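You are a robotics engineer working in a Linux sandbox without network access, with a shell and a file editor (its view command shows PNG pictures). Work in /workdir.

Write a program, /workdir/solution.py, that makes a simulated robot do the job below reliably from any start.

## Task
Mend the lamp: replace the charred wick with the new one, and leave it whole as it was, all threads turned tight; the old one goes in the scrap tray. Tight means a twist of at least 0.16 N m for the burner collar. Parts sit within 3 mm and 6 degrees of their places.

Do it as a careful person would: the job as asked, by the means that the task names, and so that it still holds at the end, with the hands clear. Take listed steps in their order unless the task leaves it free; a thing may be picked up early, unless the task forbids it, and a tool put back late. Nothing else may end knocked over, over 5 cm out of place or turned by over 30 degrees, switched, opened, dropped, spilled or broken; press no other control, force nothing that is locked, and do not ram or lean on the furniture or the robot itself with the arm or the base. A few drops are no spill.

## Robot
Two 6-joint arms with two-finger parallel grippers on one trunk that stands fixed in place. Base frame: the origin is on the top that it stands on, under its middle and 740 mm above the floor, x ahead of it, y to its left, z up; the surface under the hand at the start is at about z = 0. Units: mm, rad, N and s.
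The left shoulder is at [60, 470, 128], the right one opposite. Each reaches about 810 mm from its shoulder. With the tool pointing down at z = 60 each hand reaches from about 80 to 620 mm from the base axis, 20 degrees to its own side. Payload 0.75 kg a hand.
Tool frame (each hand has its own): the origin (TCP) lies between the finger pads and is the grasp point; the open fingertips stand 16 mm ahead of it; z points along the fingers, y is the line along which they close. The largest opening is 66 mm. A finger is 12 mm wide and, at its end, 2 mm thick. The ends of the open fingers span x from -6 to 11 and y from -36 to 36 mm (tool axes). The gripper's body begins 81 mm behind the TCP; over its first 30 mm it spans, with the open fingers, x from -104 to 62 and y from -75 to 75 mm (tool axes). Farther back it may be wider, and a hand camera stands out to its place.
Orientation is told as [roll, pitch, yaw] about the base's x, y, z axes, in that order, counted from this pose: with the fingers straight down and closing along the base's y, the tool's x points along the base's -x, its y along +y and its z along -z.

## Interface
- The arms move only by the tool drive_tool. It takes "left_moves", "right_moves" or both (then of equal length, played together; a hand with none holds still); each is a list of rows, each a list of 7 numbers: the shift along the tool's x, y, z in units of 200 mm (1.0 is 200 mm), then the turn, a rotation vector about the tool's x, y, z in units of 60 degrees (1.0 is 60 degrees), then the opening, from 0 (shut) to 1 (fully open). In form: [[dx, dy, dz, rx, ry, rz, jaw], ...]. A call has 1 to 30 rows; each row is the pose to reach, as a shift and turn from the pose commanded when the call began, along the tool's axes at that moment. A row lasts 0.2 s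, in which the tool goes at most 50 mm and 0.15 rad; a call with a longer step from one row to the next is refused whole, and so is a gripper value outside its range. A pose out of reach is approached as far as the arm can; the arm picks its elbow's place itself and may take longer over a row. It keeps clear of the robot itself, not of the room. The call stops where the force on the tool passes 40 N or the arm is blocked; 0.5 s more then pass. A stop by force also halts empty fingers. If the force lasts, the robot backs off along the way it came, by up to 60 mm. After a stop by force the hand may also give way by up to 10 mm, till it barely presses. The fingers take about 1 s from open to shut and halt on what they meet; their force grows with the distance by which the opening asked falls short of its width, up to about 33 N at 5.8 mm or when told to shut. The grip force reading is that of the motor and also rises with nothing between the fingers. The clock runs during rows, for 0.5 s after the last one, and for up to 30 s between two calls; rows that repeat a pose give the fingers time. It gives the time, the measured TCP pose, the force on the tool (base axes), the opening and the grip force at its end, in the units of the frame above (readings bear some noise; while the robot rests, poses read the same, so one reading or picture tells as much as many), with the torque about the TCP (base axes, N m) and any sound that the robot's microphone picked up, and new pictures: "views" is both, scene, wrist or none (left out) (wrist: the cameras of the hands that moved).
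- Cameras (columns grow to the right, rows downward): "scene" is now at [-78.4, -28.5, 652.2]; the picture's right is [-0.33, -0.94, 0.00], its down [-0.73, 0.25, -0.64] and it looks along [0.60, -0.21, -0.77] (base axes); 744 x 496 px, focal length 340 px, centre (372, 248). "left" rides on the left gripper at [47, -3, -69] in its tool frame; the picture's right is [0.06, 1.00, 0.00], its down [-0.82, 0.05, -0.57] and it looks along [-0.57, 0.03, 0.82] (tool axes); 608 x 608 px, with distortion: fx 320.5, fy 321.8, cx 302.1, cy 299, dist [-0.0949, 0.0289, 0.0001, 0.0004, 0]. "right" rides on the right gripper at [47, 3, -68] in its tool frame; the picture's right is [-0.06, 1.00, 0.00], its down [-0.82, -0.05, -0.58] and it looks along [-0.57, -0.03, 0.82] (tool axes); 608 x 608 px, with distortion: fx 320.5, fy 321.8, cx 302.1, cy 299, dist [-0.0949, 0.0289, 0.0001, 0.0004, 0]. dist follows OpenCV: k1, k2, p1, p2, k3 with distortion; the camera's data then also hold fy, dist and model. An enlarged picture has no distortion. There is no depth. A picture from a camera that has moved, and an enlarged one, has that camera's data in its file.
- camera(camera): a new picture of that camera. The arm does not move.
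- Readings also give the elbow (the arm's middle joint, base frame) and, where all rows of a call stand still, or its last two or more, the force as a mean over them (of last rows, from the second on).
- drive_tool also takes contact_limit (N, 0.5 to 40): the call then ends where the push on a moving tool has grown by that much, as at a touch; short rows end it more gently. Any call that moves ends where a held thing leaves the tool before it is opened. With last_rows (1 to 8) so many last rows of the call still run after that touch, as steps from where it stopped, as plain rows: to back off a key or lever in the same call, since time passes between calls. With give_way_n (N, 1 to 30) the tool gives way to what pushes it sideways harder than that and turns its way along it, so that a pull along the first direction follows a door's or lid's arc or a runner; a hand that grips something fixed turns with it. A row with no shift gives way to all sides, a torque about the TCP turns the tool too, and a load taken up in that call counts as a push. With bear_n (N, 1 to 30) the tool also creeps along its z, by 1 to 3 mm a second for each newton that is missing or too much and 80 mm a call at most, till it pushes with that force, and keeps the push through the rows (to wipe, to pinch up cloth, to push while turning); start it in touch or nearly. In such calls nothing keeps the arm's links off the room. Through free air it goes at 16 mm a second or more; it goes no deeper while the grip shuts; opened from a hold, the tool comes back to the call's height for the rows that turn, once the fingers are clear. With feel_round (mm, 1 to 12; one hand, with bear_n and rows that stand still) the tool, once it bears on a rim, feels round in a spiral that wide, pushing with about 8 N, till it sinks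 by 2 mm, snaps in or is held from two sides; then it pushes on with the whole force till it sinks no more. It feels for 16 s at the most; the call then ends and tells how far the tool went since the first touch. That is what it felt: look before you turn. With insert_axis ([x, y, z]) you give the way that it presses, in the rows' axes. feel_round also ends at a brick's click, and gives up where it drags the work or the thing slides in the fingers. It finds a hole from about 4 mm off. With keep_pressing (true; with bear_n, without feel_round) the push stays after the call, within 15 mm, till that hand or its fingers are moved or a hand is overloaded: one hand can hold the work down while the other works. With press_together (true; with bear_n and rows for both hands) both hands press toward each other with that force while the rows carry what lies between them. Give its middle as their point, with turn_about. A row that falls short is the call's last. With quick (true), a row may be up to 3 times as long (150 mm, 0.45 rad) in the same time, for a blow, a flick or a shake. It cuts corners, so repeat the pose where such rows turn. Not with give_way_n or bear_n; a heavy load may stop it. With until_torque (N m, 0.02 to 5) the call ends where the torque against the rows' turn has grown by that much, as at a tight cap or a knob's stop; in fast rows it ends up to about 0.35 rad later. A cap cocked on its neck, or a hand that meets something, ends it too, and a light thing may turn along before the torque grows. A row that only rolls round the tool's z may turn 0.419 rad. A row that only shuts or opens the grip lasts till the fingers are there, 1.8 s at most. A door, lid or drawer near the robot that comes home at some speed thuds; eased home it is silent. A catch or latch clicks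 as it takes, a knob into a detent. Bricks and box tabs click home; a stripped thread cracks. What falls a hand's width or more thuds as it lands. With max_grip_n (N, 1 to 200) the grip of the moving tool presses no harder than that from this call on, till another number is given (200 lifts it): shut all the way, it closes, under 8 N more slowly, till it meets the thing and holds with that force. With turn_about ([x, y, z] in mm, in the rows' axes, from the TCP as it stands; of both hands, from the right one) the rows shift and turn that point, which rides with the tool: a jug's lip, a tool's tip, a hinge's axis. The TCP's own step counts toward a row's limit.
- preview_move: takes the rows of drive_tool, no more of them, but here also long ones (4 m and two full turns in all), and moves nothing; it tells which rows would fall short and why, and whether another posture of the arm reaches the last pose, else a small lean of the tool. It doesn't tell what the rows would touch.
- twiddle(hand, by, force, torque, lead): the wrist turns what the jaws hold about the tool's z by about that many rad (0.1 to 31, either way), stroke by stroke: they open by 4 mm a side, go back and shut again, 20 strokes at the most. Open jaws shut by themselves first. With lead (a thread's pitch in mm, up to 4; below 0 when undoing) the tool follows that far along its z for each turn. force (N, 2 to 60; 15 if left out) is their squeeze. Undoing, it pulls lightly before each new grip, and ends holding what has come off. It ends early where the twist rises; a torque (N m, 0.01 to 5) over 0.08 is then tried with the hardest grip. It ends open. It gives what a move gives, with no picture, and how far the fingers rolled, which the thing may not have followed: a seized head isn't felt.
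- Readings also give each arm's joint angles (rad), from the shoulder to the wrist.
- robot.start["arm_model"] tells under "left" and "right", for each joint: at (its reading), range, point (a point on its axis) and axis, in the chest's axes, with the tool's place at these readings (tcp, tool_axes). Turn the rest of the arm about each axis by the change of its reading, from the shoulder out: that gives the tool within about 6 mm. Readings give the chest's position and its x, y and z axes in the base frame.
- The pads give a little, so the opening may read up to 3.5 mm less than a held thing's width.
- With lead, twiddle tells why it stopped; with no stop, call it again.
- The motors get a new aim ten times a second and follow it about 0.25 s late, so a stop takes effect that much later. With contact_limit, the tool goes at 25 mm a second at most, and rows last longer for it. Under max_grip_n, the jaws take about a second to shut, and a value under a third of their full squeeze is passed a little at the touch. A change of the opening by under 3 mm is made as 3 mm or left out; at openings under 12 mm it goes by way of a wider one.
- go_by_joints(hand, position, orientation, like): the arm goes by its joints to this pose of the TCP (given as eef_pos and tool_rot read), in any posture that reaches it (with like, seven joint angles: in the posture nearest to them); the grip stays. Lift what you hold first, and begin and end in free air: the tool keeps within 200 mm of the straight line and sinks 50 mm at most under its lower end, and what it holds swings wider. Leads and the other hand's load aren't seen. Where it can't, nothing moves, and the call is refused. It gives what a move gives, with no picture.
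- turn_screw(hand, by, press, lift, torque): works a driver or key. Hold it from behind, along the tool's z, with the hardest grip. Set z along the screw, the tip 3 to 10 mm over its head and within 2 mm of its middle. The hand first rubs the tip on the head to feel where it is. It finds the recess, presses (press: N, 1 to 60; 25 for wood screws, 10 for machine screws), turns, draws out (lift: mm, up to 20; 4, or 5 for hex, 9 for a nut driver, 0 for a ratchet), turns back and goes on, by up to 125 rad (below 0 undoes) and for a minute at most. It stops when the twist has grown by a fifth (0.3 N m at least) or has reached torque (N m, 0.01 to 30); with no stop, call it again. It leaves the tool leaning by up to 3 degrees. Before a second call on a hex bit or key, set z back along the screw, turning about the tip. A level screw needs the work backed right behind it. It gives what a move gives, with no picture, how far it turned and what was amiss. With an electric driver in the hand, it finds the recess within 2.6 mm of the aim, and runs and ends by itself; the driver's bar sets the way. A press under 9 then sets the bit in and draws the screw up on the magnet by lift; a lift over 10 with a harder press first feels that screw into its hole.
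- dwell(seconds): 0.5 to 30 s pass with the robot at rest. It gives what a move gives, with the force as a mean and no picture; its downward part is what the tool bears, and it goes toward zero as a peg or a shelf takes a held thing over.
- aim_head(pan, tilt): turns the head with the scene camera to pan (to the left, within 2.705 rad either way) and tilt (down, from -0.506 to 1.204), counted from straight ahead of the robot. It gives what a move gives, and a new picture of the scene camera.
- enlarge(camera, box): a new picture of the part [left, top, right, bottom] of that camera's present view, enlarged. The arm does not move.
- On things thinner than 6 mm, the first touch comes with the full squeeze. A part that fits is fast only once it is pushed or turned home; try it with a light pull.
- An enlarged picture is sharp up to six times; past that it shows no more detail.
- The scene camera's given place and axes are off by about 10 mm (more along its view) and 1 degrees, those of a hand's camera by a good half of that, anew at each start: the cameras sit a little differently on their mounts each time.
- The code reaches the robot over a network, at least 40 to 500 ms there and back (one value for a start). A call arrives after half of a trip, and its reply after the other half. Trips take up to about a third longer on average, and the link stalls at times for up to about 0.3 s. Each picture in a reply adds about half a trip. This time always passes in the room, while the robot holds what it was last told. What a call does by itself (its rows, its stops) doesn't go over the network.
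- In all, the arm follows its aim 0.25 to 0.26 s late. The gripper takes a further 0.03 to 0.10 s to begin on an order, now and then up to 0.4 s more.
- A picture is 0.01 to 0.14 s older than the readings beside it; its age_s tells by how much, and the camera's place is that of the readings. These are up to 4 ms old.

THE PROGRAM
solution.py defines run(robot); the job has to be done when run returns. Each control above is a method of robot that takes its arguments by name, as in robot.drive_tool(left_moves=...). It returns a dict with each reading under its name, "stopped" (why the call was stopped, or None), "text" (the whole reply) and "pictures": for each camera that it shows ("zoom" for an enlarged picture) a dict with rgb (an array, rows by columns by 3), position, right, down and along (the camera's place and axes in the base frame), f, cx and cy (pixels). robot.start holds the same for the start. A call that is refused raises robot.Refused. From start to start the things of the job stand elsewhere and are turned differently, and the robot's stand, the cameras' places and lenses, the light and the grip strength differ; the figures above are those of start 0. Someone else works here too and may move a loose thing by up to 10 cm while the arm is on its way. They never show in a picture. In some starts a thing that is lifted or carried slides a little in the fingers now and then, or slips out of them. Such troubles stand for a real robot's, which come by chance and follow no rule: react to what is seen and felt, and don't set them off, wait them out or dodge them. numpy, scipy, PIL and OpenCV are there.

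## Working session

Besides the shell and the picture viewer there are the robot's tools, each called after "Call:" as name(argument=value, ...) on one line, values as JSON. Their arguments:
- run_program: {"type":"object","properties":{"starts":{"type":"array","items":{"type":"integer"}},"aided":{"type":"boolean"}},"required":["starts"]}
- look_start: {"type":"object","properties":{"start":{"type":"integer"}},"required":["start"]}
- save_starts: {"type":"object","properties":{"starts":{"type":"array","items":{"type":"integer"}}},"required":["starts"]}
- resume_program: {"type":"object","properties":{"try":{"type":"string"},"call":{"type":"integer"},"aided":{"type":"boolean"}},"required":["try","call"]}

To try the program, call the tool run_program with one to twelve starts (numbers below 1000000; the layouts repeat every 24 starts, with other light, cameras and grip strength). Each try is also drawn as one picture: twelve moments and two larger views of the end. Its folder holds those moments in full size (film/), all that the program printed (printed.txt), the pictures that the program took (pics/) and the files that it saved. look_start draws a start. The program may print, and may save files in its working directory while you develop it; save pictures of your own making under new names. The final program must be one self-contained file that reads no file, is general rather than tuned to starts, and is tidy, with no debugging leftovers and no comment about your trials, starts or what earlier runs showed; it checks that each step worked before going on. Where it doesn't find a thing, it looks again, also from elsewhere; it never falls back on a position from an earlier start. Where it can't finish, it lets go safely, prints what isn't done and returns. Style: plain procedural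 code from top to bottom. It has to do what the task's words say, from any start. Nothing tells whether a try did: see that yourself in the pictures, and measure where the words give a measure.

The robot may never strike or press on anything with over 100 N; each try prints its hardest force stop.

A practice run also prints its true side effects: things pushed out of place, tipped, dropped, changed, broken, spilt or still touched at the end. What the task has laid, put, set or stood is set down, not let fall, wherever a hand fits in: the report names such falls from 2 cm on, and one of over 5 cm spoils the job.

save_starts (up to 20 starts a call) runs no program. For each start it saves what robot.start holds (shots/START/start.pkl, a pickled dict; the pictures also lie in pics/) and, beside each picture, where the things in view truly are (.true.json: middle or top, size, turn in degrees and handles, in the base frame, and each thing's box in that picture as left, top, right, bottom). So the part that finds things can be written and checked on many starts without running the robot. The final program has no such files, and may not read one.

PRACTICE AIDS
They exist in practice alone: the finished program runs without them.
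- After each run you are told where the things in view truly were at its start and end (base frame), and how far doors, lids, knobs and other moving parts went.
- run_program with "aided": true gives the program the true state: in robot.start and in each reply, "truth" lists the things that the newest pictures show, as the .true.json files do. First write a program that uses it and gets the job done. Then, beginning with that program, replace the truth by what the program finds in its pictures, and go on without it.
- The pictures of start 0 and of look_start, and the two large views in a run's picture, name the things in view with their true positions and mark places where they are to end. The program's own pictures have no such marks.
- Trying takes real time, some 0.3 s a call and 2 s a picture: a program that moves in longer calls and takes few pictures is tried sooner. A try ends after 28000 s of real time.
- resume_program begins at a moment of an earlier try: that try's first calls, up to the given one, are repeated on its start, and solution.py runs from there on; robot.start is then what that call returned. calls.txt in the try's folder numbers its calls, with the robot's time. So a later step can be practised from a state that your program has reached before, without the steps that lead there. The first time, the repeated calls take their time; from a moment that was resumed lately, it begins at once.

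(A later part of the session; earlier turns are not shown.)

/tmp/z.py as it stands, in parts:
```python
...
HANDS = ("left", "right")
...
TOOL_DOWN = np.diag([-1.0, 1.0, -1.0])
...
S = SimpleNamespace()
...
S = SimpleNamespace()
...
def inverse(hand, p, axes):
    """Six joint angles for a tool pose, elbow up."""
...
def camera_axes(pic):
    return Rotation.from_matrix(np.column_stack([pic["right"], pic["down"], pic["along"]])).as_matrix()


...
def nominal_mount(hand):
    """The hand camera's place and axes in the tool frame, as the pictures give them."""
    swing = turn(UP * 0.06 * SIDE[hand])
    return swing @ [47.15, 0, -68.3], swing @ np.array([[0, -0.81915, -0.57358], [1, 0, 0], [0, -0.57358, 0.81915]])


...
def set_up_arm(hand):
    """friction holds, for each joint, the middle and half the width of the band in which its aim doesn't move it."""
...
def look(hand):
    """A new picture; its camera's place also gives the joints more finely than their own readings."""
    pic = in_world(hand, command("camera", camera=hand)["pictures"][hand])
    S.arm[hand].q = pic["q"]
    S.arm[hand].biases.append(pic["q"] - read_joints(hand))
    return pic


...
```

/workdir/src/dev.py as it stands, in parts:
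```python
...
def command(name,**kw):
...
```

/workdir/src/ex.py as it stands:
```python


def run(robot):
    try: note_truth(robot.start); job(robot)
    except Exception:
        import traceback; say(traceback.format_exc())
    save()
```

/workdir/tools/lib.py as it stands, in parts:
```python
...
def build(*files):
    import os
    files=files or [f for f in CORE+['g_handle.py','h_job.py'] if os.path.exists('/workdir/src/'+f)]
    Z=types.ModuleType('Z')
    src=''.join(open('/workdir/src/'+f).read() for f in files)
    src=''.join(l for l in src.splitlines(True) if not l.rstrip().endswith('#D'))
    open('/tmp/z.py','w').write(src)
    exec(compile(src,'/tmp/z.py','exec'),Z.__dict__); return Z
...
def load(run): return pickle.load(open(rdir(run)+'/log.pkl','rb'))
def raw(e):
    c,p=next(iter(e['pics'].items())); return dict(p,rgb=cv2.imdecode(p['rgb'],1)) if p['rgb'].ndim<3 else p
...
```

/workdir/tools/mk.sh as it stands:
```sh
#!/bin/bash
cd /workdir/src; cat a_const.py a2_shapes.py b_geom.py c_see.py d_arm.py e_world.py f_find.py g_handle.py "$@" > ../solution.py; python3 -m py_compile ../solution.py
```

```bash
cd /workdir/tools; cat > fr3.py <<'E'
from lib import *
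Z=build()
run,h,k0,k1=sys.argv[1],sys.argv[2],int(sys.argv[3]),int(sys.argv[4])
L=load(run); pa=None
for k,e in enumerate(L[:-1]):
    if not k0<=k<=k1: continue
    a=e['S']['arm'].get(h); b=L[k+1]['S']['arm'].get(h)
    if e['name']=='camera' and e['kw']['camera']==h and a.lesson is not None:
        f=lambda v:' '.join('%6.1f'%x for x in v[[1,2,4,0]]*1000)
        print(k,e['chain'].split('<')[2][:8].ljust(8),'way',a.lesson[1][[1,2,4,0]].astype(int),'moved',f(b.q-a.lesson[0]),'| aim-q',f(a.aim-b.q),'| q',b.q[[1,2,4]].round(2))
E
python3 fr3.py 016_start25 left 228 320; python3 fr3.py 016_start25 right 198 215; grep -o "go_by_joints.*" -r ../old/exp/*.py | head -3
```

```text
232 approach way [ 1 -1 -1  1] moved 1123.4 -740.9 -357.4 1311.3 | aim-q   -0.8    4.2   -8.5    0.6 | q [0.78 0.84 1.53]
234 lower_on way [-1  1 -1 -1] moved   -0.2   58.9  -61.2   -2.0 | aim-q  -33.5   17.3  -10.6   -3.9 | q [0.78 0.89 1.47]
236 lower_on way [ 0  1 -1 -1] moved   -1.2   51.6  -54.7   -5.6 | aim-q  -20.7   21.1  -17.6   -2.7 | q [0.78 0.95 1.41]
238 lower_on way [ 1  1 -1  0] moved    5.5   11.4  -13.1    0.1 | aim-q   -2.3   10.8   -7.7   -1.3 | q [0.78 0.96 1.4 ]
240 lower_on way [-1 -1  1  0] moved   -5.4   -1.4    1.2    0.2 | aim-q  -29.9   -4.1    3.2   -1.4 | q [0.78 0.96 1.4 ]
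242 lower_on way [ 1 -1  1  0] moved    1.7  -11.5   10.3   -0.1 | aim-q   -0.8    2.0   -2.1   -1.1 | q [0.78 0.94 1.41]
246 bring    way [-1 -1  1  0] moved  -15.0 -131.0  152.0   -0.2 | aim-q  -35.8    5.7   -6.3   -0.4 | q [0.77 0.8  1.56]
248 approach way [-1  1 -1 -1] moved -600.9  584.3  -17.3 -240.8 | aim-q  -17.0    6.6   -3.8   -4.6 | q [0.17 1.39 1.55]
249 bring    way [-1  1 -1 -1] moved -600.9  584.3  -17.3 -240.8 | aim-q  -17.0    6.6   -3.7   -4.6 | q [0.17 1.39 1.55]
251 thread   way [ 1  1 -1 -1] moved   15.8   44.0  -40.6   -3.2 | aim-q    7.6    4.0   -1.7   -7.3 | q [0.18 1.43 1.51]
253 thread   way [ 1 -1  1 -1] moved    6.6   -2.8    3.2   -5.1 | aim-q    5.1   -8.1    4.9   -5.2 | q [0.19 1.43 1.51]
255 thread   way [-1 -1  1  1] moved   -9.4    0.2    2.1    2.3 | aim-q  -15.0  -10.9    4.3    0.7 | q [0.18 1.43 1.51]
257 thread   way [ 1 -1  0  0] moved    4.1   -2.7    0.5    1.0 | aim-q    9.6  -10.3    1.9   -2.2 | q [0.18 1.43 1.51]
270 put      way [-1 -1  1  0] moved  -22.8 -103.3  125.6    0.9 | aim-q  -18.6   -6.9    2.2   -2.0 | q [0.19 1.5  1.44]
273 approach way [ 1 -1 -1 -1] moved  460.4 -410.9  -35.8 -227.2 | aim-q   10.2  -13.4    2.4   -0.9 | q [0.65 1.09 1.4 ]
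275 lower_on way [ 1  1 -1  1] moved   43.6   66.8 -101.9    6.0 | aim-q    6.3    7.0   -3.2    1.8 | q [0.69 1.15 1.3 ]
277 lower_on way [ 1  1 -1 -1] moved   32.8   17.6  -45.8    0.0 | aim-q   -0.4   18.2  -13.9   -2.3 | q [0.72 1.17 1.25]
279 lower_on way [-1  1 -1  0] moved   -2.8   10.6  -13.5    0.4 | aim-q  -27.3   14.5   -5.6   -2.1 | q [0.72 1.18 1.24]
281 lower_on way [-1  0  1 -1] moved   -3.1    2.0    1.5   -0.2 | aim-q  -29.2    4.1    1.0   -4.2 | q [0.72 1.18 1.24]
283 lower_on way [-1 -1  0 -1] moved   -3.5  -14.1    4.7   -1.3 | aim-q  -26.8    1.7   -5.9   -4.4 | q [0.71 1.17 1.24]
288 approach way [-1  1 -1  1] moved  -31.2  436.4 -395.2    1.5 | aim-q  -26.9    8.7   -0.9    1.9 | q [0.65 1.09 1.4 ]
290 lower_on way [ 1  1 -1  0] moved   39.6   65.5 -102.8    0.3 | aim-q    3.6   13.0   -7.5   -0.3 | q [0.69 1.15 1.3 ]
292 lower_on way [ 1  1 -1  0] moved   27.8   26.1  -55.1    0.4 | aim-q    2.2   16.3  -10.1   -0.6 | q [0.72 1.18 1.24]
296 bring    way [-1 -1  1  0] moved  -49.2  -75.5  127.3    0.1 | aim-q  -29.5   -4.9    2.2   -0.1 | q [0.67 1.1  1.37]
298 approach way [ 1  1 -1  1] moved -486.4  394.2   82.0  226.1 | aim-q    5.5    7.3   -3.5   -2.1 | q [0.18 1.5  1.45]
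299 bring    way [ 1  1 -1  1] moved -486.3  394.2   82.1  226.0 | aim-q    5.4    7.4   -3.7   -2.1 | q [0.18 1.5  1.45]
301 thread   way [ 1  1 -1 -1] moved   11.3   38.7  -48.7   -6.8 | aim-q    5.3    5.5   -2.7   -5.9 | q [0.19 1.54 1.4 ]
303 thread   way [ 1 -1  1  1] moved    2.6   -6.8    5.5    0.0 | aim-q    7.5  -13.3    8.3    0.0 | q [0.19 1.53 1.41]
305 thread   way [-1  1 -1  1] moved   -8.9    5.2   -3.7    0.9 | aim-q  -20.1    6.2   -3.6    0.9 | q [0.19 1.54 1.4 ]
307 thread   way [ 1 -1  1  1] moved    7.9   -7.0    5.4    2.1 | aim-q    5.7   -8.0    4.2    0.6 | q [0.19 1.53 1.41]
311 thread   way [ 1 -1  1  0] moved    0.2   -4.5    5.6   -0.6 | aim-q    7.3  -11.4    5.6   -3.2 | q [0.19 1.56 1.37]
313 thread   way [ 1 -1  1  1] moved   10.0  -15.0   10.1   -0.3 | aim-q    6.3   -9.1    7.2    2.9 | q [0.2  1.55 1.38]
315 thread   way [-1  1 -1  0] moved   -2.4    3.3   -1.4    0.3 | aim-q  -21.1   10.3   -6.4   -0.2 | q [0.2  1.55 1.38]
317 thread   way [-1  1 -1  0] moved   -2.3    3.8   -2.6    0.1 | aim-q  -19.5    6.8   -3.4   -0.3 | q [0.2  1.55 1.38]
200 approach way [ 1 -1 -1  0] moved  365.8 -440.3  -18.6    2.6 | aim-q    1.1  -21.2    0.7   -3.4 | q [0.49 1.14 1.02]
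202 lower_on way [ 1  1 -1 -1] moved    8.3   48.6  -51.9   -4.5 | aim-q   -4.6    2.6   -5.0   -2.0 | q [0.5  1.19 0.96]
204 lower_on way [ 1  1 -1  1] moved    5.8   64.1  -70.1   -0.0 | aim-q   -0.8   -0.8   -4.2    2.7 | q [0.5  1.25 0.89]
206 lower_on way [ 1 -1  0  1] moved    1.7  -10.0   -0.7    0.9 | aim-q   -2.1  -15.0    0.3    4.9 | q [0.5  1.24 0.89]
208 lower_on way [0 1 0 1] moved    0.7   12.1   -4.0    0.4 | aim-q   -7.2   -3.6    4.3    5.4 | q [0.5  1.25 0.89]
210 lower_on way [-1 -1  1  0] moved   -0.4  -11.7   12.6    0.9 | aim-q  -18.4  -11.0   -3.2    2.6 | q [0.5  1.24 0.9 ]
214 bring    way [ 1 -1  1  0] moved   -7.0 -223.3  234.9    0.4 | aim-q   -9.5  -20.2    6.9    1.1 | q [0.5  1.02 1.13]
```

```bash
cd /workdir/src
cat > x3.py <<'E'
def job(robot):
    S.robot, S.readings, S.arm, S.things, S.leaflet = robot, robot.start, {}, {}, None
    for hand in HANDS: set_up_arm(hand)
    h='left'
    def step(tag,d,n=1,hold=0,**kw):
        TAG[0]=tag
        rows=[[*(np.array(d)*(k+1)/n/200).tolist(),0,0,0,1.0] for k in range(n)]
        command('drive_tool',left_moves=rows+rows[-1:]*hold,views='none',**kw); look(h)
    TAG[0]='go'; look(h)
    command('go_by_joints',hand=h,position=[380,400,200],orientation=[0,0,0]); look(h)
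    for i in range(6): step('zero',[0,0,0])
    for i in range(16): step('y+',[0,1,0])
    for i in range(16): step('y-',[0,-1,0],4,2)
    for i in range(20): step('z+',[0,0,1])
    for i in range(10): step('z+5',[0,0,5],4,2)
    for i in range(20): step('z-',[0,0,-1],4,2)
    for i in range(4): step('zero',[0,0,0],4)
    for i in range(6):
        step('z-15',[0,0,-15],5,2); step('z+15',[0,0,15],5,2)
E
../tools/mk.sh dev.py ex.py x3.py
```

```text
(no output)
```

Call:
run_program(starts=[25])

```text
start 25: the program ran to its end; ended at 181 s after 211 calls; force stops 0; side effects: none; picture: runs/017_start25/film.png
truly, at the start (base frame, mm): oil lamp base middle [238.0, 98.0, 71.0], turned -91.0 degrees; new wick middle [168.0, -67.0, 28.0], turned -29.0 degrees; flame spreader middle [238.0, 98.0, 142.0], turned -91.0 degrees; chimney gallery middle [238.0, 98.0, 111.0], turned -91.0 degrees; glass chimney middle [238.0, 98.0, 178.0], turned -91.0 degrees; burner collar middle [238.0, 98.0, 108.0], turned -91.0 degrees; charred wick middle [238.0, 98.0, 113.0], turned -91.0 degrees; scrap tray top [349.0, -234.0, 4.0], turned -94.0 degrees; spreader block middle [350.0, 220.0, 12.0], turned -90.0 degrees; lamp leaflet middle [578.0, 92.0, 133.0], turned -81.0 degrees; scrap tray middle [349.0, -234.0, 15.0], turned -94.0 degrees
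truly, at the end (base frame, mm): oil lamp base middle [238.0, 98.0, 71.0], turned -91.0 degrees; new wick middle [168.0, -67.0, 28.0], turned -29.0 degrees; flame spreader middle [238.0, 98.0, 142.0], turned -91.0 degrees; chimney gallery middle [238.0, 98.0, 111.0], turned -91.0 degrees; glass chimney middle [238.0, 98.0, 178.0], turned -91.0 degrees; burner collar middle [238.0, 98.0, 108.0], turned -91.0 degrees; charred wick middle [238.0, 98.0, 113.0], turned -91.0 degrees; scrap tray top [349.0, -234.0, 4.0], turned -94.0 degrees; spreader block middle [350.0, 220.0, 12.0], turned -90.0 degrees; lamp leaflet middle [578.0, 92.0, 133.0], turned -81.0 degrees; scrap tray middle [349.0, -234.0, 15.0], turned -94.0 degrees
```

```bash
cd /workdir/tools; cat > fr4.py <<'E'
from lib import *
Z=build(); L=load(sys.argv[1]); h='left'
P=None
for k,e in enumerate(L):
    if e['name']=='go_by_joints': P=np.array(e['kw']['position'],float); R=Z.TOOL_DOWN.copy(); print(e['text'][:300])
    if e['name']=='drive_tool': P=P+R@np.array(e['kw']['left_moves'][-1][:3])*200
    if e['name']=='camera' and P is not None:
        pic=raw(e); pos,ax=Z.nominal_mount(h); ra=Z.camera_axes(pic)@ax.T; p=pic['position']-ra@pos
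        q=Z.inverse(h,p,ra); aim=Z.inverse(h,P,R)
        print(k,e['tag'].ljust(4),'cmd-p %5.1f %5.1f %5.1f'%tuple(P-p),'| aim-q',' '.join('%5.1f'%x for x in (aim-q)*1000))
E
python3 fr4.py 017
```

```text
t: 1.9
left_eef_pos: [380.4, 399.3, 192.9]
left_tool_rot: [0.005, 0.023, -0.002]
left_wrist_force: [9.0, -2.3, 2.7]
left_torque: [0.15, 0.21, 0.01]
left_grip_width: 65.9
left_finger_force: 0.0
left_joint angles: [0.218, -0.08, 0.0, 1.782, 0.0, 1.464, 0.215]
left_elbow: [95.0, 462.1, 432.0]
right_eef
2 go   cmd-p  -0.0   1.1   7.2 | aim-q  -4.3 -17.9  -4.7   1.8   0.8  -1.4
4 zero cmd-p   0.1   1.1   7.2 | aim-q  -4.3 -17.5  -5.1   1.7   0.9  -1.5
6 zero cmd-p   0.2   1.1   7.3 | aim-q  -4.3 -17.2  -5.8   1.7   1.3  -1.5
8 zero cmd-p   0.3   1.0   7.3 | aim-q  -4.1 -16.5  -6.6   1.6   1.5  -1.4
10 zero cmd-p   0.4   1.0   7.3 | aim-q  -4.1 -16.1  -7.0   1.4   1.7  -1.5
12 zero cmd-p   0.4   1.0   7.3 | aim-q  -4.1 -16.0  -7.1   1.4   1.8  -1.5
14 zero cmd-p   0.3   0.8   7.1 | aim-q  -3.3 -16.0  -6.4   1.2   1.2  -1.2
16 y+   cmd-p   0.3   1.3   7.1 | aim-q  -4.9 -16.3  -6.0   1.2   1.5  -1.9
18 y+   cmd-p   0.1   1.0   7.2 | aim-q  -3.4 -16.5  -6.1   0.7   2.2  -0.6
20 y+   cmd-p   0.2   1.6   7.3 | aim-q  -5.2 -16.7  -6.3   0.7   2.4  -2.2
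22 y+   cmd-p  -0.1   1.1   7.3 | aim-q  -3.8 -17.2  -5.7   1.1   2.4  -0.8
24 y+   cmd-p  -0.0   1.8   7.4 | aim-q  -6.0 -17.4  -5.8   1.1   2.7  -2.6
26 y+   cmd-p   0.1   1.2   7.3 | aim-q  -4.3 -16.7  -6.3   1.1   2.5  -0.7
28 y+   cmd-p   0.0   1.0   7.7 | aim-q  -3.7 -17.3  -7.1   1.0   3.3   0.5
30 y+   cmd-p   0.1   0.8   7.4 | aim-q  -3.2 -16.6  -6.8   0.9   2.6   1.2
32 y+   cmd-p   0.2   1.8   7.4 | aim-q  -6.2 -16.9  -6.5   0.9   2.6  -2.0
34 y+   cmd-p  -0.1   1.5   7.5 | aim-q  -5.0 -17.6  -6.0   0.6   2.9  -1.2
36 y+   cmd-p   0.0   1.2   7.5 | aim-q  -4.0 -17.2  -6.5   0.6   2.8  -0.9
38 y+   cmd-p  -0.4   1.1   7.4 | aim-q  -3.5 -18.1  -5.1   0.7   2.8  -1.1
40 y+   cmd-p  -0.4   0.8   7.4 | aim-q  -2.7 -17.9  -5.3   0.7   2.9   0.1
42 y+   cmd-p  -0.3   1.5   7.3 | aim-q  -4.9 -17.9  -5.0   0.6   2.6  -1.8
44 y+   cmd-p  -0.4   1.1   7.3 | aim-q  -3.2 -18.0  -4.9   0.3   2.5   0.1
46 y+   cmd-p  -0.5   0.9   7.5 | aim-q  -2.8 -18.3  -5.3   0.5   3.2   1.2
48 y-   cmd-p  -0.3  -0.1   7.4 | aim-q   0.2 -17.0  -6.4   0.4   3.2   4.2
50 y-   cmd-p  -0.0  -0.3   7.3 | aim-q   0.8 -15.8  -7.3   0.4   3.1   4.2
52 y-   cmd-p   0.2  -1.3   7.2 | aim-q   3.7 -14.4  -8.5   0.3   3.2   7.4
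54 y-   cmd-p   0.4  -0.9   7.2 | aim-q   2.5 -13.4  -9.5   0.1   3.6   5.1
56 y-   cmd-p   0.5  -1.2   7.0 | aim-q   3.5 -12.6  -9.9  -0.0   3.9   6.0
58 y-   cmd-p   0.5  -1.0   6.8 | aim-q   2.9 -12.4  -9.4  -0.0   3.6   5.3
60 y-   cmd-p   0.9  -1.3   6.8 | aim-q   3.5 -10.4 -11.5  -0.0   4.3   6.2
62 y-   cmd-p   1.0  -1.0   6.7 | aim-q   2.6 -10.1 -11.5  -0.2   4.2   5.2
64 y-   cmd-p   1.0  -1.3   6.3 | aim-q   3.4  -9.0 -11.5  -0.2   4.1   6.6
66 y-   cmd-p   1.5  -0.8   6.2 | aim-q   1.9  -7.5 -12.8  -0.4   4.3   5.5
68 y-   cmd-p   1.4  -0.9   6.1 | aim-q   1.8  -7.6 -12.3  -0.2   4.3   5.6
70 y-   cmd-p   1.3  -1.0   5.9 | aim-q   2.6  -7.0 -12.1  -0.5   4.3   6.3
72 y-   cmd-p   1.4  -1.5   5.7 | aim-q   3.9  -6.1 -12.4  -0.3   4.1   7.5
74 y-   cmd-p   1.3  -1.5   5.5 | aim-q   3.7  -5.7 -12.3  -0.3   4.3   6.5
76 y-   cmd-p   1.5  -1.7   5.2 | aim-q   4.2  -4.6 -12.5  -0.1   3.9   6.5
78 y-   cmd-p   1.8  -1.6   5.3 | aim-q   3.8  -3.5 -13.9  -0.5   4.8   6.1
80 z+   cmd-p   1.7  -1.1   4.2 | aim-q   2.4  -3.1 -10.9  -0.5   2.2   4.6
82 z+   cmd-p   1.4  -0.9   3.3 | aim-q   1.8  -3.9  -7.0  -0.3  -0.9   4.2
84 z+   cmd-p   1.0  -0.7   2.3 | aim-q   1.8  -2.7  -4.8  -0.6  -0.8   4.2
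86 z+   cmd-p   0.5  -0.6   1.9 | aim-q   1.4  -3.4  -2.7  -0.1  -1.1   2.6
88 z+   cmd-p   1.1  -0.6   1.7 | aim-q   1.3  -2.9  -2.6  -0.4  -3.7   2.2
90 z+   cmd-p   0.7  -0.5   1.2 | aim-q   1.5  -2.5  -1.4  -0.6  -3.2   2.8
92 z+   cmd-p   0.6  -0.5   0.5 | aim-q   1.5  -2.1   0.7  -0.5  -4.8   2.9
94 z+   cmd-p   0.2  -0.6   0.6 | aim-q   1.8  -2.8   1.2  -0.1  -4.1   3.2
96 z+   cmd-p   0.8  -0.3   1.1 | aim-q   0.4  -2.4  -1.1  -0.1  -3.7   1.4
98 z+   cmd-p   0.6  -0.2   0.4 | aim-q   0.2  -2.4   1.3  -0.1  -5.3   1.3
100 z+   cmd-p   0.3  -0.2   0.6 | aim-q   0.2  -3.7   2.0   0.1  -5.1   1.7
102 z+   cmd-p   1.1  -0.3   1.3 | aim-q   0.3  -2.4  -1.7  -0.2  -4.4   1.4
104 z+   cmd-p   1.0  -0.3   1.0 | aim-q   0.4  -2.6  -0.5  -0.4  -5.3   1.8
106 z+   cmd-p   1.0  -0.4   1.4 | aim-q   0.5  -2.0  -2.6   0.0  -2.7   1.6
108 z+   cmd-p   1.0  -0.4   0.7 | aim-q   0.4  -1.6  -0.7   0.0  -4.9   1.7
110 z+   cmd-p   0.6  -0.2   0.7 | aim-q   0.0  -2.2   0.1   0.0  -4.0   1.4
112 z+   cmd-p   0.5  -0.1   0.7 | aim-q  -0.3  -2.4   0.5   0.2  -3.8   1.2
114 z+   cmd-p   0.9  -0.5   1.2 | aim-q   0.9  -2.2  -1.8  -0.1  -3.3   2.2
116 z+   cmd-p   0.8  -0.3   0.5 | aim-q   0.6  -1.8   0.3  -0.2  -5.0   2.1
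118 z+   cmd-p   1.2  -0.5   1.9 | aim-q   0.6  -2.5  -3.7   0.3  -2.4   1.8
120 z+5  cmd-p   0.9  -0.2   1.4 | aim-q  -0.2  -1.7  -2.8   0.1  -1.6   1.1
122 z+5  cmd-p   0.6  -0.1   0.7 | aim-q  -0.4  -2.3   0.3   0.2  -3.9   1.0
124 z+5  cmd-p   0.6  -0.2   1.0 | aim-q   0.0  -3.0  -0.1   0.2  -3.3   1.5
126 z+5  cmd-p   1.3  -0.1   1.5 | aim-q  -0.7  -2.5  -2.3   0.2  -3.6   0.9
128 z+5  cmd-p   0.9   0.1   0.7 | aim-q  -0.9  -1.5  -0.6   0.3  -3.9   0.8
130 z+5  cmd-p   1.3  -0.1   1.3 | aim-q  -0.8  -1.7  -2.7   0.4  -2.9   0.7
132 z+5  cmd-p   0.8  -0.1   1.1 | aim-q  -0.4  -2.2  -1.3   0.1  -2.5   0.9
134 z+5  cmd-p   0.7   0.3   0.6 | aim-q  -1.7  -3.1   1.4   0.6  -5.2  -0.4
136 z+5  cmd-p   0.7   0.3   0.7 | aim-q  -1.7  -2.4   0.4   0.5  -3.9  -0.6
138 z+5  cmd-p   0.5   0.1   0.5 | aim-q  -1.1  -2.9   1.6   0.8  -5.0   0.3
140 z-   cmd-p   0.8   0.1   1.8 | aim-q  -1.3  -4.2  -1.6   0.8  -1.4   0.3
142 z-   cmd-p   1.0  -0.0   3.1 | aim-q  -1.1  -5.5  -4.4   0.8   1.8   0.5
144 z-   cmd-p   1.4  -0.0   4.0 | aim-q  -1.1  -6.3  -6.9   0.5   3.6   0.4
146 z-   cmd-p   2.0  -0.2   5.0 | aim-q  -1.1  -7.2  -9.2   0.5   3.8   0.4
148 z-   cmd-p   2.5  -0.2   5.8 | aim-q  -1.4  -8.5 -10.7   0.6   3.6   0.7
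150 z-   cmd-p   3.0  -0.3   6.8 | aim-q  -1.5  -9.8 -12.8   0.6   4.2   0.1
152 z-   cmd-p   2.9  -0.3   7.4 | aim-q  -1.5 -10.7 -13.9   0.6   6.2   0.2
154 z-   cmd-p   3.2  -0.3   7.6 | aim-q  -1.6 -11.3 -13.9   0.7   4.2   0.1
156 z-   cmd-p   3.1  -0.3   8.2 | aim-q  -1.6 -12.3 -15.0   0.7   6.1   0.2
158 z-   cmd-p   3.7  -0.5   8.7 | aim-q  -1.3 -12.5 -16.3   0.7   4.7   0.5
160 z-   cmd-p   3.6  -0.4   8.9 | aim-q  -1.5 -13.0 -16.4   0.6   5.3   0.4
162 z-   cmd-p   3.4  -0.2   8.7 | aim-q  -1.9 -13.8 -14.7   0.6   4.3  -0.0
164 z-   cmd-p   3.4  -0.4   8.4 | aim-q  -1.5 -14.6 -12.8   0.6   0.9   0.4
166 z-   cmd-p   3.1  -0.2   8.9 | aim-q  -1.7 -15.2 -14.0   0.5   4.0   0.3
168 z-   cmd-p   3.6  -0.5   9.4 | aim-q  -1.2 -15.5 -15.4   0.5   3.5   0.7
170 z-   cmd-p   3.1  -0.5   9.4 | aim-q  -1.2 -16.1 -14.8   0.9   4.9   0.9
172 z-   cmd-p   3.4  -0.1   9.9 | aim-q  -2.5 -16.2 -16.2   0.7   5.4  -0.5
174 z-   cmd-p   2.9  -0.4   9.2 | aim-q  -1.2 -16.6 -13.2   0.6   3.1   0.8
176 z-   cmd-p   3.1  -0.4   9.7 | aim-q  -1.3 -17.0 -14.6   0.6   4.2   0.6
178 z-   cmd-p   3.2  -0.3  10.0 | aim-q  -1.5 -17.1 -15.6   0.4   5.0   0.5
180 zero cmd-p   3.2  -0.4   9.6 | aim-q  -1.2 -16.7 -14.7   0.4   3.6   0.8
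182 zero cmd-p   2.8  -0.4   9.2 | aim-q  -1.2 -16.6 -13.2   0.8   3.3   0.6
184 zero cmd-p   2.6  -0.4   8.8 | aim-q  -1.1 -16.2 -12.4   0.7   3.0   0.7
186 zero cmd-p   2.5  -0.2   8.5 | aim-q  -1.3 -15.8 -11.7   0.7   2.9   0.4
188 z-15 cmd-p   3.0  -0.4  10.6 | aim-q  -1.1 -19.5 -14.8   0.4   2.0   0.3
190 z+15 cmd-p   0.8   0.2   2.6 | aim-q  -1.6  -7.6  -0.5   0.6  -3.9  -0.0
192 z-15 cmd-p   3.0  -0.5  11.3 | aim-q  -0.6 -19.9 -16.8   0.5   4.6   1.1
194 z+15 cmd-p   0.9   0.1   2.0 | aim-q  -1.4  -6.9   0.7   0.6  -6.2   0.3
196 z-15 cmd-p   2.9  -0.3  10.7 | aim-q  -1.6 -18.8 -15.9   0.9   4.4  -0.4
198 z+15 cmd-p   1.0   0.1   2.2 | aim-q  -1.5  -6.4  -0.4   0.8  -4.8   0.2
200 z-15 cmd-p   2.6  -0.4  10.2 | aim-q  -0.9 -18.2 -14.7   0.7   4.1   0.6
202 z+15 cmd-p   0.8  -0.0   2.1 | aim-q  -0.8  -5.9  -0.8   0.8  -3.4   0.6
204 z-15 cmd-p   2.3  -0.1   9.3 | aim-q  -1.6 -17.7 -12.2   0.7   2.6  -0.1
206 z+15 cmd-p   0.5  -0.0   1.6 | aim-q  -0.7  -5.7   0.9   0.7  -4.5   0.9
208 z-15 cmd-p   2.6  -0.5  10.0 | aim-q  -0.6 -17.3 -15.1   0.6   4.6   1.1
210 z+15 cmd-p   0.6   0.4   1.7 | aim-q  -2.0  -5.7   0.6   0.8  -4.1  -0.0
```

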